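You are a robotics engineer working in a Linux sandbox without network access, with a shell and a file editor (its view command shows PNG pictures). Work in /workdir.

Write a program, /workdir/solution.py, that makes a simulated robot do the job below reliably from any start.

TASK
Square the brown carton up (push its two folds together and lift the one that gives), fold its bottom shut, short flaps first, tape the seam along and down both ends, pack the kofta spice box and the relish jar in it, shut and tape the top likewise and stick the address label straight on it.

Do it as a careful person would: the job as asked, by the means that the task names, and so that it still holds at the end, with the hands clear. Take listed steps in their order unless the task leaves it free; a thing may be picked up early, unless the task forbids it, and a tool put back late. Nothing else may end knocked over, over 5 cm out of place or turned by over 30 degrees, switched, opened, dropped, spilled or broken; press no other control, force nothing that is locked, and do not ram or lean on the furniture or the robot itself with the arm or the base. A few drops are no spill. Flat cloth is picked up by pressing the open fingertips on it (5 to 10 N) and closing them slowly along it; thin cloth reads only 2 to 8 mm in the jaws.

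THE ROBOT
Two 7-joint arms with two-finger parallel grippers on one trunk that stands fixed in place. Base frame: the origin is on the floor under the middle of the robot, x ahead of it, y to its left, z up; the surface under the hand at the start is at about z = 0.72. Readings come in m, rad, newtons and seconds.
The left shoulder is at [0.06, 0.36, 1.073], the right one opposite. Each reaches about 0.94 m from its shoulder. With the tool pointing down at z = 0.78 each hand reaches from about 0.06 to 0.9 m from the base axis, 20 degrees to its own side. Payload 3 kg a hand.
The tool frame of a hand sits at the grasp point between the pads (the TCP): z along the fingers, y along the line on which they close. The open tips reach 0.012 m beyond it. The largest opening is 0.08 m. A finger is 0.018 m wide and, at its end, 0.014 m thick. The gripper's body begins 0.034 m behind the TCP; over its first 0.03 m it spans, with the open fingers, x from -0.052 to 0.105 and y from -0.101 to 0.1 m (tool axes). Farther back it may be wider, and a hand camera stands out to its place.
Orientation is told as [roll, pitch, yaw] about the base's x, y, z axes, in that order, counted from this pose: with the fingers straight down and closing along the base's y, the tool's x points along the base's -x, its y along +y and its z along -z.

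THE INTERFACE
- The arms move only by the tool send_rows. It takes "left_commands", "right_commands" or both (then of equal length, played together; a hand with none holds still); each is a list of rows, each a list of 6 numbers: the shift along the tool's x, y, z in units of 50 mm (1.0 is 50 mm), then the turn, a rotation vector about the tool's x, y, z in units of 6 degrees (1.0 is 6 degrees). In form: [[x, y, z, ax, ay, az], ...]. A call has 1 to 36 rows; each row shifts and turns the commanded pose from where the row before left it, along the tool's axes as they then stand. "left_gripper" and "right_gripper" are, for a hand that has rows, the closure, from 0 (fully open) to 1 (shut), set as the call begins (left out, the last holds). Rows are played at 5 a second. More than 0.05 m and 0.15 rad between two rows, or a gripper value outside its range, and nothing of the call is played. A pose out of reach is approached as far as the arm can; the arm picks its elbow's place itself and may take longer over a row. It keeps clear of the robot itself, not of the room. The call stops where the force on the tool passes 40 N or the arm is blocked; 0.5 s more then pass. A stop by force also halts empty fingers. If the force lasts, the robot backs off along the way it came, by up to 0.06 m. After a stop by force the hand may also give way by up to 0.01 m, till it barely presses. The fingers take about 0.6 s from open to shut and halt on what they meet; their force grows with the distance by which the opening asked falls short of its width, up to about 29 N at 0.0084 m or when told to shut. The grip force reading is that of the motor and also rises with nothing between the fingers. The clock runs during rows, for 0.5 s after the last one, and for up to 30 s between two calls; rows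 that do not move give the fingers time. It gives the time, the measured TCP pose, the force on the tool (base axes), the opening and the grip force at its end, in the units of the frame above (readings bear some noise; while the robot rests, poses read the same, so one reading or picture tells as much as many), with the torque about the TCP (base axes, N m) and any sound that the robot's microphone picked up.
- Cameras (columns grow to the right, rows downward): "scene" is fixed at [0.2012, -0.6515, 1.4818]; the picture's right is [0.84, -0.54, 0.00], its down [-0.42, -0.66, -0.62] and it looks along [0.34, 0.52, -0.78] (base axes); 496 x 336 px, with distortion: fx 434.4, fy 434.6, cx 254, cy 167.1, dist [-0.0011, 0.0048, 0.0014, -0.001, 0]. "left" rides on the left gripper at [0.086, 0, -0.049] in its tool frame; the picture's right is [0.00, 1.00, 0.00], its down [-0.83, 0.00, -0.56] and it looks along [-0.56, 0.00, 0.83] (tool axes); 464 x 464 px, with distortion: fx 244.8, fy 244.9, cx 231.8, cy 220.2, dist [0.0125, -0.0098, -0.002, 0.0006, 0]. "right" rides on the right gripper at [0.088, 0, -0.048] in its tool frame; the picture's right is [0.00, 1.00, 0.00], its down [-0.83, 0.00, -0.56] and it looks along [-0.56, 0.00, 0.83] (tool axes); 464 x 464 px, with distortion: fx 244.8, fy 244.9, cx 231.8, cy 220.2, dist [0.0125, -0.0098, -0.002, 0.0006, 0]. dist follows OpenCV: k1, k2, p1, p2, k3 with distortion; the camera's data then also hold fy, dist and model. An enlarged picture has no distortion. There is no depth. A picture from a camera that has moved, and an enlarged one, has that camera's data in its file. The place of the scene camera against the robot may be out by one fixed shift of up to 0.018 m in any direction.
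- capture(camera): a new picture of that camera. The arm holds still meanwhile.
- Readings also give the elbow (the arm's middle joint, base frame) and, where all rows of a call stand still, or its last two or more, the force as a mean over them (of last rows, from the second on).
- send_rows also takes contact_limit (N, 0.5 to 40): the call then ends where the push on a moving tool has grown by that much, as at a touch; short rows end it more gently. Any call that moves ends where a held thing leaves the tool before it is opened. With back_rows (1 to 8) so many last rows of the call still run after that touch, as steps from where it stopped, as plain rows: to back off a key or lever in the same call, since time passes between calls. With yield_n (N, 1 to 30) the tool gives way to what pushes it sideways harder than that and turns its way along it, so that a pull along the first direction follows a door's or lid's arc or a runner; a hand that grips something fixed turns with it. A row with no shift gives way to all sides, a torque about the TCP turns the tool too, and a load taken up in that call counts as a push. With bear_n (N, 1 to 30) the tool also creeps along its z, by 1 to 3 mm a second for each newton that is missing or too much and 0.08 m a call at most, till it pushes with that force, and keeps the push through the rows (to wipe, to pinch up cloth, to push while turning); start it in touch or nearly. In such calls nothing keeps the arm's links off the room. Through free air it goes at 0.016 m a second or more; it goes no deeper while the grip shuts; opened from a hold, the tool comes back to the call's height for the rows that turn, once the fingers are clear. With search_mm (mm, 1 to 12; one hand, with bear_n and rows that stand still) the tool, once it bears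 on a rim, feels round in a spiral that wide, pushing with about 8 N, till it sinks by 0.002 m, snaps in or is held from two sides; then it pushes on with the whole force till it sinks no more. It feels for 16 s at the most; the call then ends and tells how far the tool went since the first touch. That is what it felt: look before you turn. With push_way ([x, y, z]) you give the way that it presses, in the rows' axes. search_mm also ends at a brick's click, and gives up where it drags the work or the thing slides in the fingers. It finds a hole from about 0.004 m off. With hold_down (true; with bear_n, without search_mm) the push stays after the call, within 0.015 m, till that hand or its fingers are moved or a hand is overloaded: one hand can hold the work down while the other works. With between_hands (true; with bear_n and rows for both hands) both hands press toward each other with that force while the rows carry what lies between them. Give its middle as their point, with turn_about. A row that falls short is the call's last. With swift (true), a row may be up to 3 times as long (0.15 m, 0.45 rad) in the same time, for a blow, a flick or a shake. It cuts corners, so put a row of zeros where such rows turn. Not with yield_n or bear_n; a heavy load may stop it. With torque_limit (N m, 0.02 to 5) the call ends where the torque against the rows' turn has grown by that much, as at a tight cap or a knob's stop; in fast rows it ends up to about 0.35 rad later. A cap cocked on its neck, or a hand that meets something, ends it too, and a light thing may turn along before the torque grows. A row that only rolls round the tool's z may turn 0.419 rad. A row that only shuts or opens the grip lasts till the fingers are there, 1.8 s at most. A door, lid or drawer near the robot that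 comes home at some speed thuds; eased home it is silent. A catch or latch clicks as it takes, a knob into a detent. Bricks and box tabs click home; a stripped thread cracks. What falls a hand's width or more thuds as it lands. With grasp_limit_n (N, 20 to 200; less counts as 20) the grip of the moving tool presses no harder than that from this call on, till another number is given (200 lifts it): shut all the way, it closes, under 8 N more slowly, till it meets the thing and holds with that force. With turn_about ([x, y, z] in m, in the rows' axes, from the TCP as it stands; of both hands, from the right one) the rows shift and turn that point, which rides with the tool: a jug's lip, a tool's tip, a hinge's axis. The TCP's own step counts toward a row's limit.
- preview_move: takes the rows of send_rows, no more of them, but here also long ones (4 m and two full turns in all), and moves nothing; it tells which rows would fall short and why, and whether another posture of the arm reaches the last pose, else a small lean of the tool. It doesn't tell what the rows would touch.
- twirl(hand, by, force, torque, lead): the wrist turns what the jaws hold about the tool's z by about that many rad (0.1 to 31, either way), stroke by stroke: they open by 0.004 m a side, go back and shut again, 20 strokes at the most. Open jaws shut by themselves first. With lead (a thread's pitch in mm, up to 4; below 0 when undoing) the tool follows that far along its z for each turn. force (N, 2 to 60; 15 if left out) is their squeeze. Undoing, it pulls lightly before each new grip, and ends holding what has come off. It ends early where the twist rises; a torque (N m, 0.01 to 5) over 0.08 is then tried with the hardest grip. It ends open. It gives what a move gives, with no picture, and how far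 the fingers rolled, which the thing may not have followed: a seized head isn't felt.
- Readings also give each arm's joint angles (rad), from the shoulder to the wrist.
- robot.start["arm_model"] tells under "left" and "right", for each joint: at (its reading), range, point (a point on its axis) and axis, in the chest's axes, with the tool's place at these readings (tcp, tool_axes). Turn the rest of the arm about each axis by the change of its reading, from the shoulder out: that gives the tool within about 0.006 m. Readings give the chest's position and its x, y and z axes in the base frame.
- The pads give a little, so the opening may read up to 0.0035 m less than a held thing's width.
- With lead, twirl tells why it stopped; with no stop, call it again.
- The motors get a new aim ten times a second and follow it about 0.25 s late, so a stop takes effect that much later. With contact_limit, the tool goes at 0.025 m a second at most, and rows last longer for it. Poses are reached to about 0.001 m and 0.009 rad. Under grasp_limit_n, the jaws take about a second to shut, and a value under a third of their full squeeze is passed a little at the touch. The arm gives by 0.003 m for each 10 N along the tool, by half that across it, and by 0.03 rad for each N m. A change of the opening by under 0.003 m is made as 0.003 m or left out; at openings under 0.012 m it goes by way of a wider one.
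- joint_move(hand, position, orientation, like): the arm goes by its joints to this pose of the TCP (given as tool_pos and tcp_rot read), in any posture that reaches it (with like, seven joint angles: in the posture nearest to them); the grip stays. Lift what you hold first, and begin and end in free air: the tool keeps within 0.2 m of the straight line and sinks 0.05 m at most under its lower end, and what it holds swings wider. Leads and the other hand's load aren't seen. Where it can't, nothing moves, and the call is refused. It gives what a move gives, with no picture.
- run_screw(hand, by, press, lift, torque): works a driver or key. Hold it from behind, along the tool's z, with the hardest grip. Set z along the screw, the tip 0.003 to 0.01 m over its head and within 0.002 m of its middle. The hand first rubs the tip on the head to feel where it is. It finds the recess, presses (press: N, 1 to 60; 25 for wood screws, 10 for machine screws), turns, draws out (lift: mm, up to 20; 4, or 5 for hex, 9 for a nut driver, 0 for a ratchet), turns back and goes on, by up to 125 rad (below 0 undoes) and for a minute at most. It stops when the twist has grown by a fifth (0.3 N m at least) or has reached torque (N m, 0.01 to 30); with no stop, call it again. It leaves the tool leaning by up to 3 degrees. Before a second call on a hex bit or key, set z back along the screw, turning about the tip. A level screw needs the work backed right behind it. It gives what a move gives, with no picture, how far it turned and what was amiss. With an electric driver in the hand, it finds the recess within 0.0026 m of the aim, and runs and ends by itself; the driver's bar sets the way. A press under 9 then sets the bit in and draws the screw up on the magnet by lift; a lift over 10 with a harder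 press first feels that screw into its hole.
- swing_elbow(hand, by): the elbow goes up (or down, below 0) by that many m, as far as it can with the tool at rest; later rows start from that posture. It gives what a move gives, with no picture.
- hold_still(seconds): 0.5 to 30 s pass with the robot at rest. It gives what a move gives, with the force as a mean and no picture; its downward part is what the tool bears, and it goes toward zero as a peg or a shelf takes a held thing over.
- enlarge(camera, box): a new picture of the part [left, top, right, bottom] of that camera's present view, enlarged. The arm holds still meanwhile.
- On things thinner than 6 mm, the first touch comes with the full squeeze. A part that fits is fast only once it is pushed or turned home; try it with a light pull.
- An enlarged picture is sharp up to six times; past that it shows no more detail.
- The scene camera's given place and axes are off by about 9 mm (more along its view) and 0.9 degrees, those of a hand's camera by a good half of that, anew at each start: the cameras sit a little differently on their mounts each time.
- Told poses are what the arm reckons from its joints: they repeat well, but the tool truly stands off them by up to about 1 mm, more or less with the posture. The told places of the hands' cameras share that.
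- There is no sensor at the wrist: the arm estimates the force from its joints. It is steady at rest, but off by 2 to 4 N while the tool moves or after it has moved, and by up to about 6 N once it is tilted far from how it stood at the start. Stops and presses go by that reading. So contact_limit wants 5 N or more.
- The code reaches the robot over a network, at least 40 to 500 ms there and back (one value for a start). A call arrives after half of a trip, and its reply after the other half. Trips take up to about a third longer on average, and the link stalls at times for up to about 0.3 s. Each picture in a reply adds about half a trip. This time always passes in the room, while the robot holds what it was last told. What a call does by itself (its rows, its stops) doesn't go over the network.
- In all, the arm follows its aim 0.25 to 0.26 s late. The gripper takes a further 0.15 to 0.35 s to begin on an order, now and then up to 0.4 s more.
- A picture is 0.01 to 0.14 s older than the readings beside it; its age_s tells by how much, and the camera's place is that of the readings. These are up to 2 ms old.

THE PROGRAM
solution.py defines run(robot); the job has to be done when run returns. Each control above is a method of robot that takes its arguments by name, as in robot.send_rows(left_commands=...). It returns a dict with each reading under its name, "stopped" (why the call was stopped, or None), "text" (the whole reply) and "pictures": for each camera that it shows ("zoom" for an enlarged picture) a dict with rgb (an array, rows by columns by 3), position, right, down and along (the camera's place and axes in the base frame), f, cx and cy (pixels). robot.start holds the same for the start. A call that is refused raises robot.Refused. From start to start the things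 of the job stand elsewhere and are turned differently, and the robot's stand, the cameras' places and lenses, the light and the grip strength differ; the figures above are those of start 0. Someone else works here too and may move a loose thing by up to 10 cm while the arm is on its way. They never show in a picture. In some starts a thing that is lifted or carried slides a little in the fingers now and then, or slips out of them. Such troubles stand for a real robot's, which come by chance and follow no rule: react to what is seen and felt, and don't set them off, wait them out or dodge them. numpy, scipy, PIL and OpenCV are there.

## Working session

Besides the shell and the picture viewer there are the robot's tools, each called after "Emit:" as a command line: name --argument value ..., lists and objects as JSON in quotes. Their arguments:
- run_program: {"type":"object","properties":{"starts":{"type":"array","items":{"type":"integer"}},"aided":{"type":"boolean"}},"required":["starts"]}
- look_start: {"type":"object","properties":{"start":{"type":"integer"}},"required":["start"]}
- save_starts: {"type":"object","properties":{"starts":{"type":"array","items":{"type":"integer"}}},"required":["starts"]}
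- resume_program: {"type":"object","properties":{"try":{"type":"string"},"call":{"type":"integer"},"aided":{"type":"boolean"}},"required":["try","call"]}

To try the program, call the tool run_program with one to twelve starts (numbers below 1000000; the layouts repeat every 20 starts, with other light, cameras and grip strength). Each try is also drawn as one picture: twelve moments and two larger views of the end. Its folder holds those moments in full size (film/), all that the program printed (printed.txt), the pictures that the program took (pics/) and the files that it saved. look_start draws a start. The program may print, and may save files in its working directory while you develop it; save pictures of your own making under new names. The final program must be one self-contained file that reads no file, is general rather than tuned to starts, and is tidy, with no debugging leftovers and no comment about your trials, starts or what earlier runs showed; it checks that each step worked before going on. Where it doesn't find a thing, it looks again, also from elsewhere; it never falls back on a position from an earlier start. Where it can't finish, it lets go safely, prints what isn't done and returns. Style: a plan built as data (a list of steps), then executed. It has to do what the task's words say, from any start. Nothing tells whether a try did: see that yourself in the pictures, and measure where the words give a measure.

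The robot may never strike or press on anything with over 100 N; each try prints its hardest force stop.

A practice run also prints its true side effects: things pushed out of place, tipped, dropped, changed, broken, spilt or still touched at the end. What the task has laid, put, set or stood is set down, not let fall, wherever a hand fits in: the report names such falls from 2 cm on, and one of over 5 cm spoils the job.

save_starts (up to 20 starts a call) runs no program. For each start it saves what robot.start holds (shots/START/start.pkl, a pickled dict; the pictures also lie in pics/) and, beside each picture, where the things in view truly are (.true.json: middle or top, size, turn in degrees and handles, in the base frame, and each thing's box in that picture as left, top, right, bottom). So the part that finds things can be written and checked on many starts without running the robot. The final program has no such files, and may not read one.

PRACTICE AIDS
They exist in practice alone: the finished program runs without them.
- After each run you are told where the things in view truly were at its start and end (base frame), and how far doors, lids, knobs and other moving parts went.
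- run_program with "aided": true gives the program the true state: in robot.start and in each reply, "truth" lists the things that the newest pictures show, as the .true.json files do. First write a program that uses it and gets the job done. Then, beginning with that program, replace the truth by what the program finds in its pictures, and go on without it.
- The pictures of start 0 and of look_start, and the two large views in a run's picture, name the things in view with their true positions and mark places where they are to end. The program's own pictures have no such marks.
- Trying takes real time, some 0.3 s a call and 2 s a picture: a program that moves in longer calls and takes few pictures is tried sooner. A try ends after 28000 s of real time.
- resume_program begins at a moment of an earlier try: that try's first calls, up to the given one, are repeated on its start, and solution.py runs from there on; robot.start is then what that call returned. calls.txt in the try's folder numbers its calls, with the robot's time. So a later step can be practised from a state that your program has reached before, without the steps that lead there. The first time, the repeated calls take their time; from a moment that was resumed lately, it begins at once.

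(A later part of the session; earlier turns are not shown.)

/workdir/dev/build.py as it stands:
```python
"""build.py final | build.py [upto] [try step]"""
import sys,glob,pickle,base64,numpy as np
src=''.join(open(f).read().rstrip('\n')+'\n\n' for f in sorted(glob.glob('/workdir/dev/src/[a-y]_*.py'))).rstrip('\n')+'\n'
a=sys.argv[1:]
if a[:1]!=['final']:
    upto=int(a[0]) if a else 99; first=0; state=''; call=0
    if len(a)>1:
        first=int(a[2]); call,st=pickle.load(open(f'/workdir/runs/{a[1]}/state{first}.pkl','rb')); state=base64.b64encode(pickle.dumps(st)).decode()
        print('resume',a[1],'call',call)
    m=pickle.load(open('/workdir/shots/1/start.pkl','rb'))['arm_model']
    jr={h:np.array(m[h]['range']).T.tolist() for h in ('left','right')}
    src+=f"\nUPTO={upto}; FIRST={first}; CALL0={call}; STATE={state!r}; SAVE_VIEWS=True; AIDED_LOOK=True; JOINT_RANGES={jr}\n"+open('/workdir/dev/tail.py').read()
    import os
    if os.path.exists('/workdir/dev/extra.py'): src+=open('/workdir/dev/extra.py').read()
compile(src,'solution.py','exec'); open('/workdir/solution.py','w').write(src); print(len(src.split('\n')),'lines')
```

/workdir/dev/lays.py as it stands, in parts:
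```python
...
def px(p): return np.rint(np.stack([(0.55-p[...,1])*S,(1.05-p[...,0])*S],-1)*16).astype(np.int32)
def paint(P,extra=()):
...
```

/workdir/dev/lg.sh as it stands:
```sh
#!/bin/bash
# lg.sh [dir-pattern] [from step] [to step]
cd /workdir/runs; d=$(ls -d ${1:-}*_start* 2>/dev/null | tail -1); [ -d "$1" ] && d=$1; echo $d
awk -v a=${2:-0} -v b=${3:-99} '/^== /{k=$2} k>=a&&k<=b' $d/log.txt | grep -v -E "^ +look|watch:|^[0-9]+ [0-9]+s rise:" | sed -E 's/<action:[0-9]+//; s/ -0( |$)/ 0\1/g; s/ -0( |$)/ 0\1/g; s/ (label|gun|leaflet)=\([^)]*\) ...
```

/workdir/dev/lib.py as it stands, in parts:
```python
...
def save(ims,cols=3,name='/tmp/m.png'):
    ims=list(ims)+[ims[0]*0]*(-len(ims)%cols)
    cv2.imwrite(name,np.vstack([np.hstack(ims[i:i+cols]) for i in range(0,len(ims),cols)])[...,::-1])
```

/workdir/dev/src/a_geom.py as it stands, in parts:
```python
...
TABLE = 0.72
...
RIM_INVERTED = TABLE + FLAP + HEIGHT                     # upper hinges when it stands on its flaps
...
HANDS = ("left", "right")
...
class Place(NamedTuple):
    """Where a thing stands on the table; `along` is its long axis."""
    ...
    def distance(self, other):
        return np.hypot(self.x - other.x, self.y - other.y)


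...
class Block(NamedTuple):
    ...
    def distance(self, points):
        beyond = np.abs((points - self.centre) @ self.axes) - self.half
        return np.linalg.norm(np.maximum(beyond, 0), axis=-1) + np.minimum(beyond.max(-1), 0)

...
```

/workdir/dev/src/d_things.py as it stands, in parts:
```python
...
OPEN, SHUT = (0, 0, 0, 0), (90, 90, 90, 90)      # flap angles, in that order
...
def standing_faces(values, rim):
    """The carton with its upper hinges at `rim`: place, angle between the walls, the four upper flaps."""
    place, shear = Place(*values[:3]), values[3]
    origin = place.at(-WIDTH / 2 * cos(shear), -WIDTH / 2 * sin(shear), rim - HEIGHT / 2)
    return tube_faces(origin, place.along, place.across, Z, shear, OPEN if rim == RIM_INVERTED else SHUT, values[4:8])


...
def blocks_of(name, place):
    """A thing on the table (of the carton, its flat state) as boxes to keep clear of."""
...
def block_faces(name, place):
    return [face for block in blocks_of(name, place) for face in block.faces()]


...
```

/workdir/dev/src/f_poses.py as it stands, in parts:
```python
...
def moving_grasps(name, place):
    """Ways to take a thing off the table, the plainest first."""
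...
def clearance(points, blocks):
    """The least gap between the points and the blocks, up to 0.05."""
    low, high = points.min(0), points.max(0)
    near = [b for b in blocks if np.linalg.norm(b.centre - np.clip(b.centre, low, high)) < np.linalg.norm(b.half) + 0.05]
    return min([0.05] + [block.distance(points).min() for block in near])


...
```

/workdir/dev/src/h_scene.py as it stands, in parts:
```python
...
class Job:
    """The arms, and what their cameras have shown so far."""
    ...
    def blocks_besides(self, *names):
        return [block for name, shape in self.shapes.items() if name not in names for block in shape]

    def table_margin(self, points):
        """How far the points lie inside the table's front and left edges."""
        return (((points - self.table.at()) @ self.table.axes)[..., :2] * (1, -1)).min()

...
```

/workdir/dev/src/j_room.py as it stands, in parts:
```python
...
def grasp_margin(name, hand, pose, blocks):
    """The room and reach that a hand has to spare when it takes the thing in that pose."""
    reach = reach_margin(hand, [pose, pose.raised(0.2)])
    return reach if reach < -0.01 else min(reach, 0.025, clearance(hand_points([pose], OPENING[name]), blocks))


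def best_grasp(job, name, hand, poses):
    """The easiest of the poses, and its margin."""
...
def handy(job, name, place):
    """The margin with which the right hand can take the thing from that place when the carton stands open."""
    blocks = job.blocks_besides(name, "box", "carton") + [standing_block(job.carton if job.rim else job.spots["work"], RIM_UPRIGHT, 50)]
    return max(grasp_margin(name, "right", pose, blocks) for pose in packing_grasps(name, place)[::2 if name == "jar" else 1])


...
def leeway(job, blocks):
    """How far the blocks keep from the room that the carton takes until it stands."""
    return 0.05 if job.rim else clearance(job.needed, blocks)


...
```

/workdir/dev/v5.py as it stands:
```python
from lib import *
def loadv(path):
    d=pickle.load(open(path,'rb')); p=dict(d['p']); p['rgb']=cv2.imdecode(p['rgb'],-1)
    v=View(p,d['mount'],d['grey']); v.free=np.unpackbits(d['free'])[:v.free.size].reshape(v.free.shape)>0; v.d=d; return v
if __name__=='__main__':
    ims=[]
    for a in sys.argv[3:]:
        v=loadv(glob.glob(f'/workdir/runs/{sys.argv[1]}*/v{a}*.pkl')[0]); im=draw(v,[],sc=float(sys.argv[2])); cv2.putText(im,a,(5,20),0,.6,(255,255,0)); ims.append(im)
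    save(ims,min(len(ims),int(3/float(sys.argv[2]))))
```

```bash
cd /workdir/dev && W=220 ./lg.sh 085_start15 11 11 | head -40; python sm.py 085
```

```text
085_start15
== 11 pack the spice box (call 199)
200 426s untwist:1084 |L 399 249 1079 F 0 -1 1 w79.8 e-8 |R 450 -520 1079 F 2 1 -1 w80.0 e12 | = 
201 428s take_posture:788<untwist:1087 |R 450 -520 1080 F -1 0 -1 w80.0 e-0 | = 
202 430s relocate:1312<arrange:1337 |L 399 248 1079 F 0 -2 1 w79.8 e-8 |R 449 -521 1080 F 0 0 -1 w80.0 e0 | = 
203 433s take:1260<relocate:1313 |L 660 60 896 F 1 0 0 w62.6 e14 | = 
   fit confirm:1120<take:1262 [ 0.6391  0.0604 -1.2912] 0.93
205 434s take:1264<relocate:1313 |L 660 60 816 F 0 -2 0 w62.6 e15 | = 
   fit confirm:1120<take:1262 [ 0.6393  0.0602 -1.0453] 0.73
207 437s take:1264<relocate:1313 |L 660 60 776 F -2 -1 0 w62.6 e15 | =  STOP stopped in row 2 (left hand): the force on the tool changed by as much as was asked; the c
!! TROUBLE Trouble('the hand met something on its way down to the box') 45
209 440s let_go:1793 |L 662 110 1029 F 1 -2 -1 w62.6 e11 | = 
210 441s let_go:1793 |R 450 -570 1080 F 2 0 1 w80.0 e1 | = 
   cpu 4s  carton=(0.559,-0.148,14)[-1,-2,0] jar=(0.579,0.209,0)[-1,0] box=(0.639,0.060,-1)[-1,-1,-0] sh 93 fl -49 0 -51 2 | c 538 -72 772 y14 t90 w88 t 0 0 -50 -50
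== 11 pack the spice box (call 214)
215 449s untwist:1084 |L 402 251 1081 F -2 0 0 w79.8 e-7 |R 450 -521 1080 F 1 1 1 w80.0 e1 | = 
216 452s relocate:1312<arrange:1337 |L 402 251 1081 F -1 0 -1 w79.8 e-7 |R 450 -520 1080 F 0 0 0 w80.0 e1 | = 
217 455s take:1260<relocate:1313 |L 659 60 895 F 1 1 0 w62.6 e13 | = 
   fit confirm:1120<take:1262 [ 0.6392  0.0606 -1.2131] 0.84
219 456s take:1264<relocate:1313 |L 658 60 816 F -1 0 0 w62.6 e13 | = 
   fit confirm:1120<take:1262 [ 0.6394  0.0602 -1.1792] 0.79
221 459s take:1264<relocate:1313 |L 660 60 776 F -1 1 3 w62.6 e13 | =  STOP stopped in row 2 (left hand): the force on the tool changed by as much as was asked; the c
!! TROUBLE Trouble('the hand met something on its way down to the box') 45
223 462s let_go:1793 |L 663 109 1029 F -1 -1 1 w62.6 e10 | = 
224 463s let_go:1793 |R 450 -571 1080 F 1 1 0 w80.0 e2 | = 
   cpu 4s  carton=(0.559,-0.148,14)[-1,-2,0] jar=(0.579,0.209,0)[-1,0] box=(0.639,0.060,-1)[-1,-1,-0] sh 93 fl -49 0 -51 2 | c 538 -72 772 y14 t90 w88 t 0 0 -50 -50
== 11 pack the spice box (call 228)
229 471s untwist:1084 |L 405 250 1084 F -1 -1 1 w79.8 e-6 |R 450 -521 1080 F 0 0 -1 w80.0 e1 | = 
230 474s relocate:1312<arrange:1337 |L 405 250 1084 F -1 -1 1 w79.8 e-6 |R 450 -520 1080 F 0 0 -1 w80.0 e1 | = 
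231 477s take:1260<relocate:1313 |L 660 60 895 F 0 1 -2 w62.6 e12 | = 
   fit confirm:1120<take:1262 [ 0.639   0.0603 -1.1873] 0.92
233 478s take:1264<relocate:1313 |L 658 59 815 F 0 2 -1 w62.6 e12 | = 
   fit confirm:1120<take:1262 [ 0.6393  0.0604 -1.3087] 0.67
235 481s take:1264<relocate:1313 |L 659 60 776 F -1 -2 3 w62.6 e12 | =  STOP stopped in row 2 (left hand): the force on the tool changed by as much as was asked; the c
!! TROUBLE Trouble('the hand met something on its way down to the box') 45
237 484s let_go:1793 |L 661 109 1030 F 0 0 1 w62.6 e9 | = 
238 485s let_go:1793 |R 450 -570 1080 F 0 2 -1 w80.0 e2 | = 
   cpu 4s  carton=(0.559,-0.147,14)[-1,-2,0] jar=(0.579,0.209,0)[-1,0] box=(0.639,0.060,-1)[-1,-1,-0] sh 93 fl -49 0 -51 2 | c 538 -72 772 y14 t90 w88 t 0 0 -50 -50
== 11 pack the spice box (call 242)
243 493s untwist:1084 |L 404 251 1083 F -1 1 -1 w79.8 e-5 |R 449 -520 1080 F 2 0 0 w80.0 e1 | = 
085_start7 last 20 | c 492 -137 772 y28 t90 w89 t 90 90 90 90
     1/26 relocate:1318 STOP the held thing left the tool; the commanded p
     1 rouble('stopped in row 5 (left hand): the held thing left the tool; the commanded pose is now the 
     8/182 hold_seam:1515 reach
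     8 rouble('left hand out of reach, approached as far as the arm can: row 8 (row 8: the arm would meet
     9/249 turn_over:1472 reach
     9 rouble('left hand out of reach, approached as far as the arm can: row 3 (row 3: joint 5 at its end
     9/250 rise:780 reach
     9/255 untwist:1084 reach
     limits 9Lj5@untwist:1084 forces 
085_start11 last 20 | c 466 -74 772 y27 t90 w89 t 90 90 90 90
     9/186 turn_over:1466 *gun 451 -468 752 y21 t9
     9/187 turn_over:1467 *gun 453 -475 749 y20 t0
     20/371 stick_label:1713 STOP the force on the tool passed its limit at 40 
     20 rouble('stopped in row 4 (right hand): the force on the tool passed its limit at 40 N (the reading
     limits 3Rj4@square_up:1387 forces 20R27@stick_label:1705
085_start15 last 11 | c 538 -72 772 y14 t90 w88 t 0 0 -50 -50
     11 rouble('the hand met something on its way down to the box') 45
     11 rouble('the hand met something on its way down to the box') 45
     11 rouble('the hand met something on its way down to the box') 45
     11 rouble('the hand met something on its way down to the box') 45
     11 rouble('the hand met something on its way down to the box') 45
085_start16 last 8 | c 564 -70 846 y-164 t90 w88 b 89 89 52 52 t 1 0 2 1
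     8 rouble('the gun has slid in the fingers') 45
     8/147 lay_gun_back:1524 reach
     8/148 let_go:1787 *gun 743 -217 749 y-113 t0
     8/152 let_go:1793 reach
     8/153 watch:1130 reach
     8/157 let_go:1793 reach
```

```bash
cd /workdir/dev && W=260 ./lg.sh 085_start15 0 1 | cut -c1-220; grep -m3 "cpu" ../runs/085_start15/log.txt; ls ../runs/085_start15/v20*.pkl; python v5.py 085_start15 1 204l 206l
```

```text
085_start15
== 0 look over the table (call 0)
1 2s survey:1175 |L 488 120 1127 F -1 1 -1 w80.0 e-0 |R 488 -400 1127 F 2 2 -1 w80.0 e1 | c 576 -168 722 y-93 t0 w2 b 0 ? 0 0 t 0 ? 0 0 
4 6s survey:1182 |R 521 -228 982 F 2 0 0 w80.0 e0 | = 
6 10s survey:1182 |R 545 -285 1008 F 1 2 -2 w80.0 e-0 | = 
8 14s survey:1182 |R 572 -268 1002 F 0 1 1 w80.0 e1 | = 
10 18s survey:1183 |R 450 -520 1080 F 3 2 0 w80.0 e4 | = 
11 21s survey:1182 |L 612 -38 981 F -1 0 -2 w80.0 e5 | = 
13 25s survey:1182 |L 637 18 1008 F -1 2 0 w80.0 e9 | = 
15 30s survey:1182 |L 664 -1 1002 F -1 0 2 w80.0 e13 | = 
17 34s survey:1183 |L 399 250 1079 F 0 1 1 w80.0 e-9 | = 
   cpu 6s  carton=(0.576,-0.169,-93)[1,-0,-0] jar=(0.471,-0.025,0)[1,-1] box=(0.606,0.058,155)[-0,0,0] sh 2 fl 0 0 0 0 | c 576 -168 722 y-93 t0 w2 b 0 ? 0 0 t 0 ? 0 0
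== 1 make room (call 18)
19 43s relocate:1312<arrange:1337 |L 399 250 1079 F 0 1 0 w80.0 e-9 |R 450 -520 1080 F 2 0 0 w80.0 e4 | = 
20 46s take:1260<relocate:1313 |L 470 -25 914 F -1 1 1 w71.9 e9 | = 
   fit confirm:1120<take:1262 [ 0.4686 -0.0243  0.    ] 1.00
22 47s take:1264<relocate:1313 |L 468 -24 835 F 0 0 0 w71.9 e12 | = 
   fit confirm:1120<take:1262 [ 0.4684 -0.0239  0.    ] 1.00
24 51s take:1264<relocate:1313 |L 469 -24 775 F -1 0 0 w71.9 e15 | = 
25 53s take:1267<relocate:1313 |L 469 -24 775 F 0 0 1 w50.8 e15 | =  inhand -1 0 23 t0
26 55s relocate:1318<arrange:1337 |L 468 -24 870 F 0 1 -2 w50.8 e12 | = 
27 57s relocate:1319<arrange:1337 |L 580 210 870 F -2 0 -4 w50.8 e8 | = 
28 59s set_down:1278<relocate:1321 |L 580 210 810 F -3 2 1 w50.8 e10 | = 
29 61s set_down:1280<relocate:1321 |L 580 210 775 F -2 3 2 w50.8 e11 | = 
30 64s set_down:1281<relocate:1321 |L 581 209 774 F -1 2 0 w71.9 e11 | = 
31 65s relocate:1322<arrange:1337 |L 580 210 914 F -2 0 -1 w71.9 e6 | = 
34 69s relocate:1312<arrange:1337 |L 400 250 1078 F -2 0 0 w71.9 e-14 |R 450 -520 1080 F 1 -1 0 w80.0 e4 | = 
35 72s take:1260<relocate:1313 |L 606 57 896 F -3 0 0 w62.9 e17 | = 
   fit confirm:1120<take:1262 [  0.6061   0.0574 155.2071] 0.95
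37 74s take:1264<relocate:1313 |L 606 57 817 F 0 0 1 w62.9 e19 | = 
   fit confirm:1120<take:1262 [  0.6062   0.0576 155.4565] 0.68
39 77s take:1264<relocate:1313 |L 606 58 757 F -1 -1 2 w62.9 e21 | = 
40 79s take:1267<relocate:1313 |L 606 58 757 F -1 0 4 w43.8 e21 | =  inhand 0 -1 17 t0
41 80s relocate:1318<arrange:1337 |L 606 58 852 F -2 0 -2 w43.8 e18 | = 
42 83s relocate:1319<arrange:1337 |L 640 59 852 F 2 2 2 w43.8 e16 | = 
43 84s set_down:1278<relocate:1321 |L 640 59 792 F -1 1 0 w43.8 e18 | = 
44 86s set_down:1280<relocate:1321 |L 641 60 757 F 0 0 3 w43.8 e19 | =  STOP stopped in row 1 (left hand): the force on the tool changed by as much as was asked; the c
45 88s set_down:1281<relocate:1321 |L 640 60 757 F 0 0 3 w62.6 e18 | = 
46 89s relocate:1322<arrange:1337 |L 639 60 897 F 1 1 0 w62.6 e15 | = 
49 93s clear_room:1350 |L 398 249 1080 F 1 1 -1 w62.6 e-12 |R 450 -520 1080 F 0 0 0 w80.0 e4 | = 
   cpu 5s  carton=(0.576,-0.169,-93)[1,-0,-0] jar=(0.579,0.209,0)[-1,0] box=(0.640,0.060,-0)[0,-0,-0] sh 2 fl 0 0 0 0 | c 576 -168 722 y-93 t0 w2 b 0 ? 0 0 t 0 ? 0 0
   cpu 6s  carton=(0.576,-0.169,-93)[1,-0,-0] label=(0.758,0.026,-4)[0,-0,-0] gun=(0.656,-0.682,28)[0,1,0] leaflet=(0.864,-0.278,4)[-1,-1,1] jar=(0.471,-0.025,0)[1,-1] box=(0.606,0.058,155)[-0,0,0] sh 2 fl 0 0 0 0 | c 576 -168 722 y-93 t0 w2 b 0 ? 0 0 t 0 ? 0 0
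   cpu 5s  carton=(0.576,-0.169,-93)[1,-0,-0] label=(0.758,0.026,-4)[0,-0,-0] gun=(0.656,-0.682,28)[0,1,0] leaflet=(0.864,-0.278,4)[-1,-1,1] jar=(0.579,0.209,0)[-1,0] box=(0.640,0.060,-0)[0,-0,-0] sh 2 fl 0 0 0 0 | c 576 -168 722 y-93 t0 w2 b 0 ? 0 0 t 0 ? 0 0
   cpu 1s  carton=(0.549,-0.139,-93)[-0,0,-0] label=(0.758,0.026,-4)[0,-0,-0] gun=(0.656,-0.682,28)[0,1,0] leaflet=(0.864,-0.278,4)[-1,-1,1] jar=(0.579,0.209,0)[-1,0] box=(0.640,0.060,-0)[0,-0,-0] sh 2 fl 0 0 0 0 | c 549 -139 722 y-93 t0 w2 b 0 ? 0 0 t 0 ? 0 0
../runs/085_start15/v204l.pkl
../runs/085_start15/v206l.pkl
```

View /tmp/m.png

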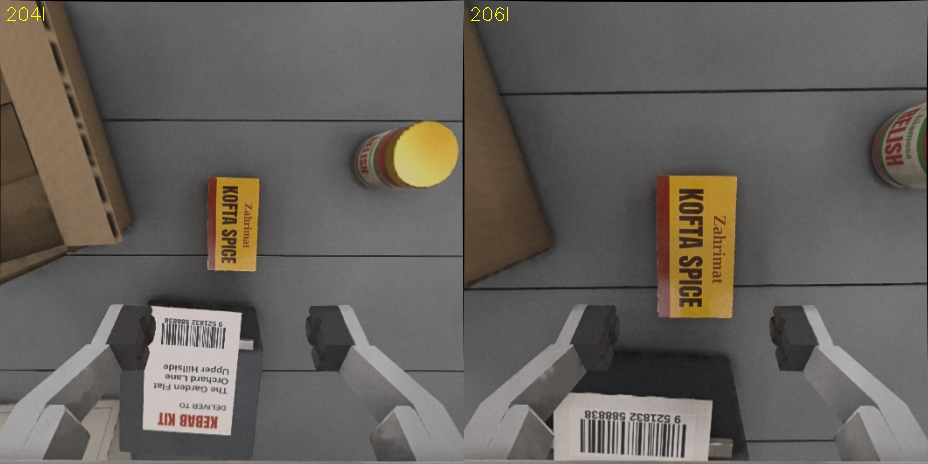

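```bash
cd /workdir/dev && cat dry.py | head -90; cat x_head.py mkx.sh
```

```text
"""dry run on known layouts: no physics, no pictures; reports joint limits and clearances. dry.py layouts..."""
from lays import *
import kin, traceback
ARM={h:kin.Arm(h) for h in HANDS}
class Mock:
    class Refused(Exception): pass
    def __init__(s,k):
        s.start=pickle.load(open(f'/workdir/shots/{k}/start.pkl','rb')); s.o=dict(s.start); s.q={h:vec(*s.start[h+'_joint angles']) for h in HANDS}
        s.P={h:Pose(vec(*s.start[h+'_tool_pos']),Rotation.from_euler('xyz',s.start[h+'_tcp_rot']).as_matrix()@FINGERS_DOWN) for h in HANDS}; s.t=0; s.bad={}; s.n=0
    def flag(s,kind,val):
        f=sys._getframe(2)
        while f.f_code.co_name in ('order','follow','go','go_both','fly','fly_both','rise','look_from','roll'): f=f.f_back
        key=(s.step,f'{f.f_code.co_name}:{f.f_lineno}',kind); s.bad[key]=min(s.bad.get(key,9),val)
    def swing_elbow(s,**kw): return dict(s.o,stopped=None,text='')
    def send_rows(s,**kw):
        hs=[h for h in HANDS if h+'_commands' in kw]; s.n+=1; s.t+=.8
        for h in hs:
            g=kw.get(h+'_gripper')
            if g is not None:
                w=0.08*(1-g); J=s.job
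                if g==1 and J.held and J.held[1]==h: w=THICKNESS.get(J.held[0],.003)
                elif g==1: w=.003
                s.o[h+'_width']=w
        rows=list(zip(*[kw[h+'_commands'] for h in hs]))
        for i,rr in enumerate(rows):
            s.t+=.2
            for h,r in zip(hs,rr):
                r=vec(*r); assert np.linalg.norm(r[:3])<=1 and np.linalg.norm(r[3:])*6<8.59
                p,R=s.P[h]; s.P[h]=Pose(p+R@r[:3]*.05,R@Rotation.from_rotvec(r[3:]*6,degrees=True).as_matrix())
            if not KIN: continue
            for h in hs:
                p,R=s.P[h]; last=s.__dict__.setdefault('last',{}).get(h)
                if last is not None and i<len(rows)-1 and np.linalg.norm(last.p-p)<.025 and np.abs(last.R-R).max()<.1: continue
                s.last[h]=s.P[h]; a=ARM[h]; q,e1,e2=a.ik(s.q[h],p,R,8); 
                if e1>.002: q,e1,e2=a.ik(q,p,R,20)
                if e1>.002:
                    for q1 in (s.q[h],a.q0):
                        q2=a.ik(q1,p,R,60)
                        if q2[1]<e1-.001: q,e1,e2=q2
                        if e1<.002: break
                if e1<.002 and q[3]>.35: s.q[h]=q
                m=np.minimum(q-a.lo,a.hi-q)
                if e1+e2*.002>.003: s.flag(h[0]+'REACH'+f'j{m.argmin()+1}',-e1-e2*.002)
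                elif m.min()<.08: s.flag(h[0]+f'j{m.argmin()+1}',m.min())
                pts=hand_points([s.P[h]],round(s.o[h+'_width'],2))
                if h=='right' and s.job.held and s.job.held[0]=='gun':
                    gp=np.concatenate([b.points() for b in gun_blocks(s.P[h])]); pts=np.concatenate([pts,gp])
                    if sys._getframe(3).f_back.f_code.co_name!='roll' and clearance(pts,[Block.standing(s.job.carton,(-END,END),(-SIDE,SIDE),(0,s.job.rim-TABLE+.005))])<.008: s.flag('gun-carton',clearance(pts,s.job.shapes['carton']))
                o=[x for x in HANDS if x!=h][0]
                for name,sh in s.job.shapes.items():
                    if name!='carton' and name not in s.free and not (name in('jar','box','gun') and np.linalg.norm(p[:2]-s.job.places[name][:2])<.06):
                        c=clearance(pts,sh)
                        if c<.005: s.flag(h[0]+'-'+name,c)
                c=clearance(pts,hand_blocks(s.P[o],s.o[o+'_width']))
                if c<.015: s.flag('hands',c)
                A,B=a.fk(q)[2],ARM[o].fk(s.q[o])[2]
                d=min(np.linalg.norm(u-v) for u in (A[3],A[4],(A[3]+A[4])/2) for v in (B[3],B[4],(B[3]+B[4])/2))
                if d<.215: s.flag('arms',d)
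        for h in HANDS: s.o[h+'_tool_pos']=s.P[h].p; s.o[h+'_tcp_rot']=Rotation.from_matrix(s.P[h].R@FINGERS_DOWN).as_euler('xyz')
        return dict(s.o,stopped=None,text='heard: rip, snap')
def _seek(job,name,views=(),near=None,roughly=False): job.note(name,job.places[name]); return job.places[name]
def _ml(job,guess,shear): job.watch(guess.at(z=TABLE+.17)); job.note('carton',guess); job.shear=88
def _ms(job,flaps=None,guess=None,views=None):
    flaps=job.flaps=job.flaps if flaps is None else flaps; p=guess or job.carton; job.watch(p.at(z=job.rim)); half=SIDE+FLAP*sin(max(0,-min(flaps))); job.note('carton',p,[Block.standing(p,(-END,END),(-half,half),(0,job.rim+FLAP-TABLE))]); return [0]
import lib; lib.handle_in=lambda v: vec(0,0); lib.fit_outline=lambda v,o,g,*a:(vec(*g),1); lib.tape_shows=lambda *a:True; lib.interior=lambda *a:0; lib.changed_area=lambda *a:1
Job.untwist=lambda job: None; Job.look=lambda job,hand: type('V',(),dict(white=0,share=lambda *a:0))(); Job.confirm=lambda job,name,hand: None; Job.seek=_seek; Job.measure_lying=_ml; Job.measure_standing=_ms
if os.path.exists('dry_extra.py'): exec(open('dry_extra.py').read())
KIN=sys.argv[1]=='kin'; L=layouts(); ims=[]
for k in (map(int,sys.argv[2:]) if sys.argv[2:] else range(20)):
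    r=Mock(k); job=r.job=Job(r); P=dict(L[k]); job.table=P.pop('table'); t0=time.time(); r.step=0; r.free=()
    for n,p in P.items(): job.note(n,p)
    job.arms.fly_both([PARK[h] for h in HANDS]); ex=[]; moves=0; before=dict(job.places)
    for r.step,st in list(enumerate(PLAN))[1:]:
        r.free=('label',) if 'label' in st.name else ()
        try: (r.step in(1,2,18) and st.done(job)) or st.action(job)
        except Exception as e: print('  EXC',st.name,repr(e)); traceback.print_exc(limit=-2); break
        for n in ('jar','box'):
            if job.places[n]!=before[n]: moves+=1; ex.append((block_faces(n,job.places[n]),(0,0,255) if r.step<3 else (200,0,200)))
        before=dict(job.places)
    S_=job.spots; fixed=[b for n in ('label','gun','leaflet') for b in blocks_of(n,P[n])]; w=S_['work']
    print(k,f"slide {S_['square'].distance(P['carton'])*1000:.0f} sq {clearance(placed(squaring_room(),S_['square']),fixed)*1000:.0f} stand {np.round(S_['stand'][:2],2)} work {np.round(w,3)} room {clearance(w.at(z=0)+working_room(w.yaw),fixed)*1000:.0f} reach {reach_margin('right',taping_extremes(w,RIM_INVERTED)+taping_extremes(w,RIM_UPRIGHT))*1000:.0f} moves {moves} pushed {job.carton.distance(w)*1000:.0f} elbow {elbow_room(job.carton)*1000:.0f} t={r.t:.0f}s cpu {time.time()-t0:.0f}",'; '.join(f'{a} {b} {c} {v:.3f}' for (a,b,c),v in r.bad.items() if not (c=='hands' and v>.004 or c=='arms' and v>.195 or c=='gun-carton' and v>-.005 or c[1]=='j' and v>.03)),flush=True)
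    ex+=[(lying_faces(S_['square']),(0,120,0)),(standing_faces((*w,90,*OPEN),RIM_INVERTED),(0,0,0)),(standing_faces((*S_['stand'],90,*OPEN),RIM_INVERTED),(0,160,160))]
    im=paint(L[k],ex); cv2.putText(im,str(k),(5,20),0,.6,(0,0,0)); ims.append(im)
save(ims,5)
def begin(robot):
    job=Job(Proxy(robot)); _st['job']=job; arms=job.arms; arms.aim={h:arms.pose(h) for h in HANDS}
    return job,arms,job.carton
def show(arms,t=''):
    r=arms.reply; _print(t,'F',_r(arms.force('right'),1,'.1f'),'T',_r(r['right_torque'],1,'.2f'),f"w{arms.width('right')*1000:.1f} g{r['right_finger_force']:.1f}",arms.heard,tcarton()); arms.heard=''
#!/bin/bash
# mkx.sh file run step
cat x_head.py $1 > extra.py; python build.py 99 $2 $3; rm extra.py
```

```bash
cd /workdir/dev && cat lays.py | head -40; cat > t_spots.py <<'EOF'
from lays import *
import lib
def rich(x):
    if isinstance(x,tuple) and len(x)==2 and isinstance(x[0],str): return tuple(rich(x[1])) if x[0]=='tuple' else {'Place':Place,'Pose':Pose,'Block':Block}[x[0]](*x[1])
    if isinstance(x,list): return [rich(v) for v in x]
    if isinstance(x,dict): return {k:rich(v) for k,v in x.items()}
    return x
def load(run,k):
    job=Job.__new__(Job); job.__dict__.update(rich(pickle.load(open(f'/workdir/runs/{run}/state{k}.pkl','rb'))[1])); return job
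if __name__=='__main__':
    job=load('085_start15',2); name='box'
    print(job.spots, handy(job,'box',job.places['box']))
    j2=load('085_start15',11); print(handy(j2,'box',j2.places['box']), j2.carton,[ (h,best_grasp(j2,'box',h,moving_grasps('box',j2.places['box']))[1]) for h in HANDS])
    print([round(grasp_margin('box','left',p,j2.blocks_besides('box')),4) for p in moving_grasps('box',j2.places['box'])])
    others=job.blocks_besides(name); fellow=job.places['jar']
    def freedom(place):
        points = np.concatenate([block.points(0.03) for block in blocks_of(name, place)])
        return min(leeway(job, blocks_of(name, place)), clearance(points, others), job.table_margin(points) - 0.02, place.distance(fellow) - 0.13, 0.025)
    for y in np.arange(0.45,-0.01,-0.03):
        print(f'{y:.2f}',' '.join((f'{max(handy(job,name,Place(x,y,a)) for a in (0,45,90,135) if freedom(Place(x,y,a))>.02)*1000:4.0f}' if any(freedom(Place(x,y,a))>.02 for a in (0,45,90,135)) else '   .') for x in np.arange(0.34,0.72,0.03)))
EOF
python t_spots.py
```

```text
from lib import *
import json,os
EDGE={0:(.354,.398),1:(.354,.394),2:(.302,.398),3:(.306,.446),4:(.302,.346),5:(.354,.498),6:(.402,.446),7:(.302,.346),8:(.302,.446),9:(.406,.394),18:(.402,.394)}
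def layouts():
    L={}
    for k in range(20):
        T={}
        for f in glob.glob(f'/workdir/shots/{k}/pics/*.true.json'):
            for x in json.load(open(f))['things']: T[x['name']]=x
        if k<10: T.update(pickle.load(open(f'/workdir/runs/052_start{k}/L3.pkl','rb'))[1])
        P={n:true_place(T,n) for n in ('carton','label','gun','leaflet','jar','box')}
        if k in EDGE: P['table']=Place(*EDGE[k])
        for f in sorted([f for f in glob.glob('/workdir/runs/*_start*/state1.pkl') if f[14:17]>='075']):
            if int(f.split('_start')[1].split('/')[0])%20==k:
                for n,v in pickle.load(open(f,'rb'))[1]['places'].items():
                    if P.get(n) is None or n=='leaflet': P[n]=Place(*v[1])
                P['table']=Place(*pickle.load(open(f,'rb'))[1]['table'][1])
        if k==11 and not P['gun']: P['gun']=Place(.452,-.475,31)
        if k==6 and not P['leaflet']: P['leaflet']=Place(.83,-.25,0)
        P.setdefault('table',None)
        if P['table'] is None: P['table']=Place(round((P['carton'].x-.2)/.05)*.05+(.05 if k==11 else 0),.4)
        if P['gun'] is None: P['gun']=Place(P['carton'].x,-.62,15)
        if P['leaflet'] is None: P['leaflet']=Place(P['carton'].x+.22,-.25,0)
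        L[k]=P
    return L
S=290
def px(p): return np.rint(np.stack([(0.55-p[...,1])*S,(1.05-p[...,0])*S],-1)*16).astype(np.int32)
def paint(P,extra=()):
    im=np.full((int(.85*S),int(1.35*S),3),235,np.uint8); t=P['table']
    cv2.fillConvexPoly(im,px(quad(t.at(),t.along*.9,-t.across*1.4)),(190,190,190),shift=4)
    for f in lying_faces(P['carton']): cv2.fillConvexPoly(im,px(f),(190,150,100),shift=4)
    for n,c in (('leaflet',(255,255,255)),('label',(60,60,70)),('gun',(200,40,40)),('jar',(250,220,0)),('box',(230,140,0))):
        for f in block_faces(n,P[n]): cv2.fillConvexPoly(im,px(f),c,shift=4)
    for faces,c in extra:
        for f in faces: cv2.polylines(im,[px(f)],True,c,1,cv2.LINE_AA,4)
    for x,y in ((.5,0),(.5,-.2),(.5,-.4)): cv2.circle(im,tuple(int(v) for v in px(vec(x,y,0))//16),1,(0,0,255))
    im[0]=0; im[:,0]=0
    return im
if __name__=='__main__':
    ims=[]
{'flat': Place(x=np.float64(0.575936834280975), y=np.float64(-0.1685327546183135), yaw=np.float64(-93.16708310547068)), 'corner': Place(x=np.float64(0.5459826542013912), y=np.float64(-0.166875318115798), yaw=np.float64(-93.16708310547068)), 'square': Place(x=np.float64(0.5476400907039067), y=np.float64(-0.1369211380362143), yaw=np.float64(-93.16708310547068)), 'stand': Place(x=np.float64(0.56), y=np.float64(-0.10000000000000006), yaw=-90), 'work': Place(x=np.float64(0.56), y=np.float64(-0.1449999999999999), yaw=15)} -0.04765492821438666
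-0.04550110605301884 Place(x=np.float64(0.5590324576173824), y=np.float64(-0.1471239567640336), yaw=np.float64(14.232224978791404)) [('left', np.float64(-0.004792275188065208)), ('right', np.float64(-0.010539212435594858))]
[np.float64(-0.0288), np.float64(-0.0288), np.float64(-0.0433), np.float64(-0.0142), np.float64(-0.0142), np.float64(-0.0433), np.float64(-0.0457), np.float64(-0.0048), np.float64(-0.0195), np.float64(-0.046)]
0.45    .    .    .    .    .    .    .    .    .    .    .    .    .
0.42    .    .    .    .    .    .    .    .    .    .    .    .    .
0.39    .    .    .    .    .    .    .    .    .    .    .    .    .
0.36    .    .    .    .    .    .    .    .    .    .    .    .    .
0.33    .    .    .    .    .    .    .    .    .    .    .    .    .
0.30    .    .    .    .    .    .    .    .    .    .    .    .    .
0.27    .    .    .    .    .    .    .    .    .    .    .    .    .
0.24    .    .    .    .    .    .    .    .    .    .    .    .    .
0.21    .    .    .    .    .    .    .    .    .    .    .    .    .
0.18    .    .    .    .    .    .    .    .    .    .    .    .    .
0.15    .    .    .    .    .    .    .    .    .    .    .    .    .
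0.12    .    .    .    .    .    .    .    .    .    .    .    .  -25
0.09    .    .    .    .    .    .    .    .    .    .    .    .    .
0.06    .    .    .    .    .    .    .    .    .    .  -48    .    .
0.03    .    .    .    .    .    .    .    .    .    .    .    .    .
0.00    .    .    .    .    .    .    .    .    .    .    .    .    .
```

```bash
cd /workdir/dev && cat > t_spots2.py <<'EOF'
from t_spots import *
import lays
lays.S=700
job=load('085_start15',1); j2=load('085_start15',2); print(job.table)
P=dict(job.places,table=job.table)
im=paint(P,[(block_faces(n,j2.places[n]),(0,0,255)) for n in ('jar','box')]+[(standing_faces((*j2.spots['work'],90,*OPEN),RIM_INVERTED),(0,0,0))])
for p in j2.needed:
    if p[2]<TABLE+.085: cv2.circle(im,tuple(int(v) for v in px(p)//16),2,(255,0,255) if p[2]<TABLE+.06 else (0,200,200),-1)
save([im],1)
EOF
python t_spots2.py
```

```text
Place(x=np.float64(0.402), y=np.float64(0.3460000000000012), yaw=np.float64(0.0))
```

View /tmp/m.png

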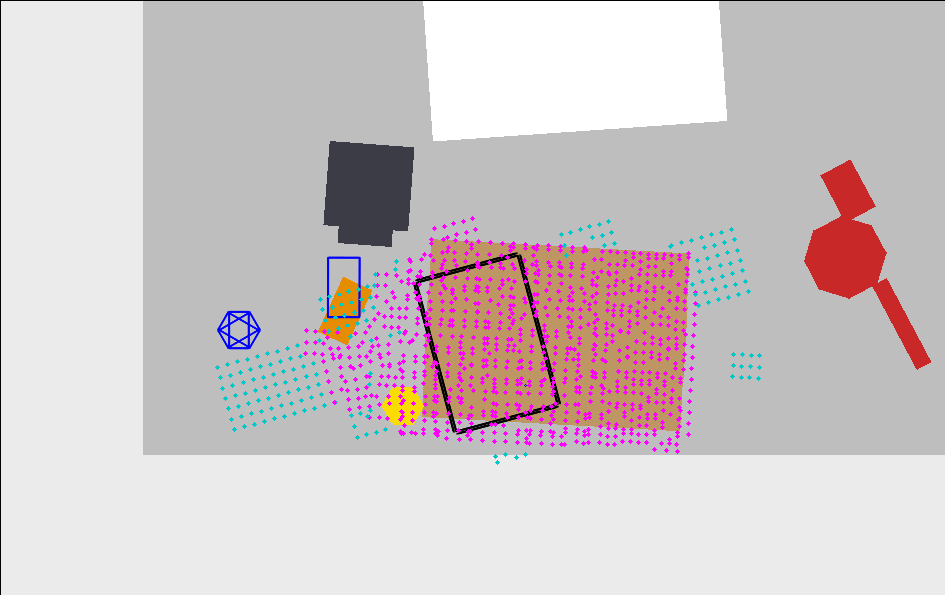

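```bash
cd /workdir/runs && ls 085_start11 | grep -v "pkl" ; tail -5 085_start11/calls.txt | cut -c1-300; cat 085_start11/printed.txt; python - <<'EOF'
import pickle
for r in ('085_start11','085_start7'):
    T=pickle.load(open(f'/workdir/runs/{r}/truth20.pkl','rb'))
    print(T.keys()); print(T['address label']); print(T['brown carton'])
EOF
grep -h -B1 -A1 "passed its limit" 08*/log.txt | cut -c1-200 | head -30
```

```text
calls.txt
film
film.png
log.txt
pics
printed.txt
solution.py
376 841.2 s capture
377 841.3 s capture
378 845.2 s capture
379 846.2 s send_rows
380 847.1 s send_rows
Trouble on trying to stick the label on: stopped in row 4 (right hand): the force on the tool passed its limit
Stopped, as it doesn't work. Not done: stick the label on
dict_keys(['brown carton', 'kofta spice box', 'brown carton inside', 'relish jar', 'address label', 'brown carton back top flap', 'brown carton front top flap', 'brown carton left top flap', 'leaflet', 'brown carton right top flap', 'brown carton back wall', 'brown carton left wall', 'brown carton right wall', 'brown carton back bottom flap', 'brown carton front bottom flap', 'brown carton left bottom flap', 'red tape gun', 'label feeder', 'brown carton right bottom flap'])
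{'name': 'address label', 'centre': [0.472, -0.116, 0.825], 'size': [0.076, 0.114, 0.0], 'yaw': -63.0, 'tilt': 0, 'foot_top_z': [0.825, 0.825]}
{'name': 'brown carton', 'centre': [0.466, -0.074, 0.772], 'size': [0.22, 0.101, 0.004], 'yaw': 27.0, 'tilt': 90, 'foot_top_z': [0.722, 0.823]}
dict_keys(['brown carton', 'kofta spice box', 'brown carton inside', 'relish jar', 'address label', 'brown carton back wall', 'brown carton back bottom flap', 'label feeder', 'brown carton left wall', 'brown carton front bottom flap', 'brown carton left bottom flap', 'brown carton right bottom flap', 'brown carton back top flap', 'brown carton front top flap', 'brown carton left top flap', 'brown carton right top flap', 'red tape gun', 'brown carton right wall', 'leaflet'])
{'name': 'address label', 'centre': [0.502, -0.177, 0.825], 'size': [0.076, 0.114, 0.0], 'yaw': -62.0, 'tilt': 0, 'foot_top_z': [0.825, 0.825]}
{'name': 'brown carton', 'centre': [0.492, -0.137, 0.772], 'size': [0.22, 0.101, 0.004], 'yaw': 28.0, 'tilt': 90, 'foot_top_z': [0.722, 0.823]}
307 772s order:713<hold_seam:1479 |L 509 -148 836 F -5 4 13 w80.2 e11 | = 
308 776s order:713<roll:1506 |R 268 -276 967 F 4 2 -3 w22.0 e3 j4:0.29 tw0.8 | = heard: rip STOP stopped in row 13 (right hand): the force on the tool passed its limit at 52 N (the readin
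!! TROUBLE Trouble('stopped in row 13 (right hand): the force on the tool passed its limit at 52 N (the readings are from after the stop); the commanded pose is now the measured one') 744
309 777s order:713<rise:769 |R 273 -277 974 F 19 4 -30 w22.4 e1 j4:0.29 tw0.8 | = 
--
449 1142s order:713<roll:1506 |R 233 -297 950 F -2 -5 13 w23.9 e-0 j4:0.24 | = heard: rip
450 1145s order:713<roll:1506 |R 232 -296 914 F -1 -2 12 w28.1 e-1 j4:0.26 | = heard: rip STOP stopped in row 11 (right hand): the force on the tool passed its limit at 44 N (the readin inhand -28 27 
!! TROUBLE Trouble('stopped in row 11 (right hand): the force on the tool passed its limit at 44 N (the readings are from after the stop); the commanded pose is now the measured one') 744
451 1147s order:713<rise:769 |R 236 -295 977 F -0 -1 -2 w22.0 e1 j4:0.22 | c 258 -200 772 y29 t90 w88 t 90 90 90 90  inhand -34 17 0 t94
--
172 372s order:713<roll:1506 |R 249 -291 1021 F 2 -1 -1 w25.9 e1 j4:0.26 | c 248 -229 847 y-152 t88 w87 t 0 3 0 1 
173 375s order:713<roll:1506 |R 251 -291 986 F 2 -0 5 w28.5 e1 j4:0.26 | c 255 -237 846 y-151 t90 w87 t 0 2 -2 2  STOP stopped in row 12 (right hand): the force on the tool passed its limit at 56 N (t
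!! TROUBLE Trouble('stopped in row 12 (right hand): the force on the tool passed its limit at 56 N (the readings are from after the stop); the commanded pose is now the measured one') 744
174 379s order:713<let_go:1726 |R 432 -503 977 F 2 1 -4 w21.8 e-0 | c 267 -277 846 y-165 t90 w87 t 0 2 -1 2 heard: snap inhand -41 17 -0 t6
--
192 406s turn_over:1460<action:1925 |L 419 -56 816 F -9 7 1 w47.7 e24 j5:0.17 |R 514 -213 815 F 7 -11 0 w48.3 e2 | c 410 -79 774 y30 t90 w87 t 0 0 0 1 
193 408s turn_over:1461<action:1925 |L 419 -56 810 F -2 0 2 w47.7 e25 j5:0.18 |R 515 -213 808 F 1 -2 2 w48.1 e2 | c 410 -79 772 y30 t90 w87 t 0 0 0 1  STOP stopped in row 4 (left hand): the force on t
!! TROUBLE Trouble('stopped in row 4 (left hand): the force on the tool passed its limit at 40 N (the readings are from after the stop); the commanded pose is now the measured one') 756
194 409s rise:781<let_go:1777 |L 420 -56 1030 F -1 -4 1 w47.7 e-7 j5:0.06 tw0.9 | c 409 -79 772 y30 t90 w87 t 0 0 0 1 
--
410 979s stick_label:1704<action:1925 |R 550 -132 846 F -1 1 1 w0.0 e8 | = 
411 980s stick_label:1705<action:1925 |R 550 -132 837 F 0 1 2 w9.7 e9 | =  STOP stopped in row 3 (right hand): the force on the tool passed its limit at 40 N (the reading
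!! TROUBLE Trouble('stopped in row 3 (right hand): the force on the tool passed its limit at 40 N (the readings are from after the stop); the commanded pose is now the measured one') 756
412 982s rise:781<let_go:1777 |R 551 -132 1030 F 0 -0 1 w0.0 e1 | = 
--
54 118s slide_flat:1354<action:1925 |R 495 -290 745 F -8 -2 23 w80.0 e1 | = 
55 119s slide_flat:1355<action:1925 |R 476 -258 745 F -1 0 3 w80.0 e1 | =  STOP stopped in row 6 (right hand): the force on the tool passed its limit at 40 N (the reading
!! TROUBLE Trouble('stopped in row 6 (right hand): the force on the tool passed its limit at 40 N (the readings are from after the stop); the commanded pose is now the measured one') 756
56 122s rise:781<let_go:1777 |R 474 -257 1030 F 0 0 2 w80.0 e-1 | = 
--
```

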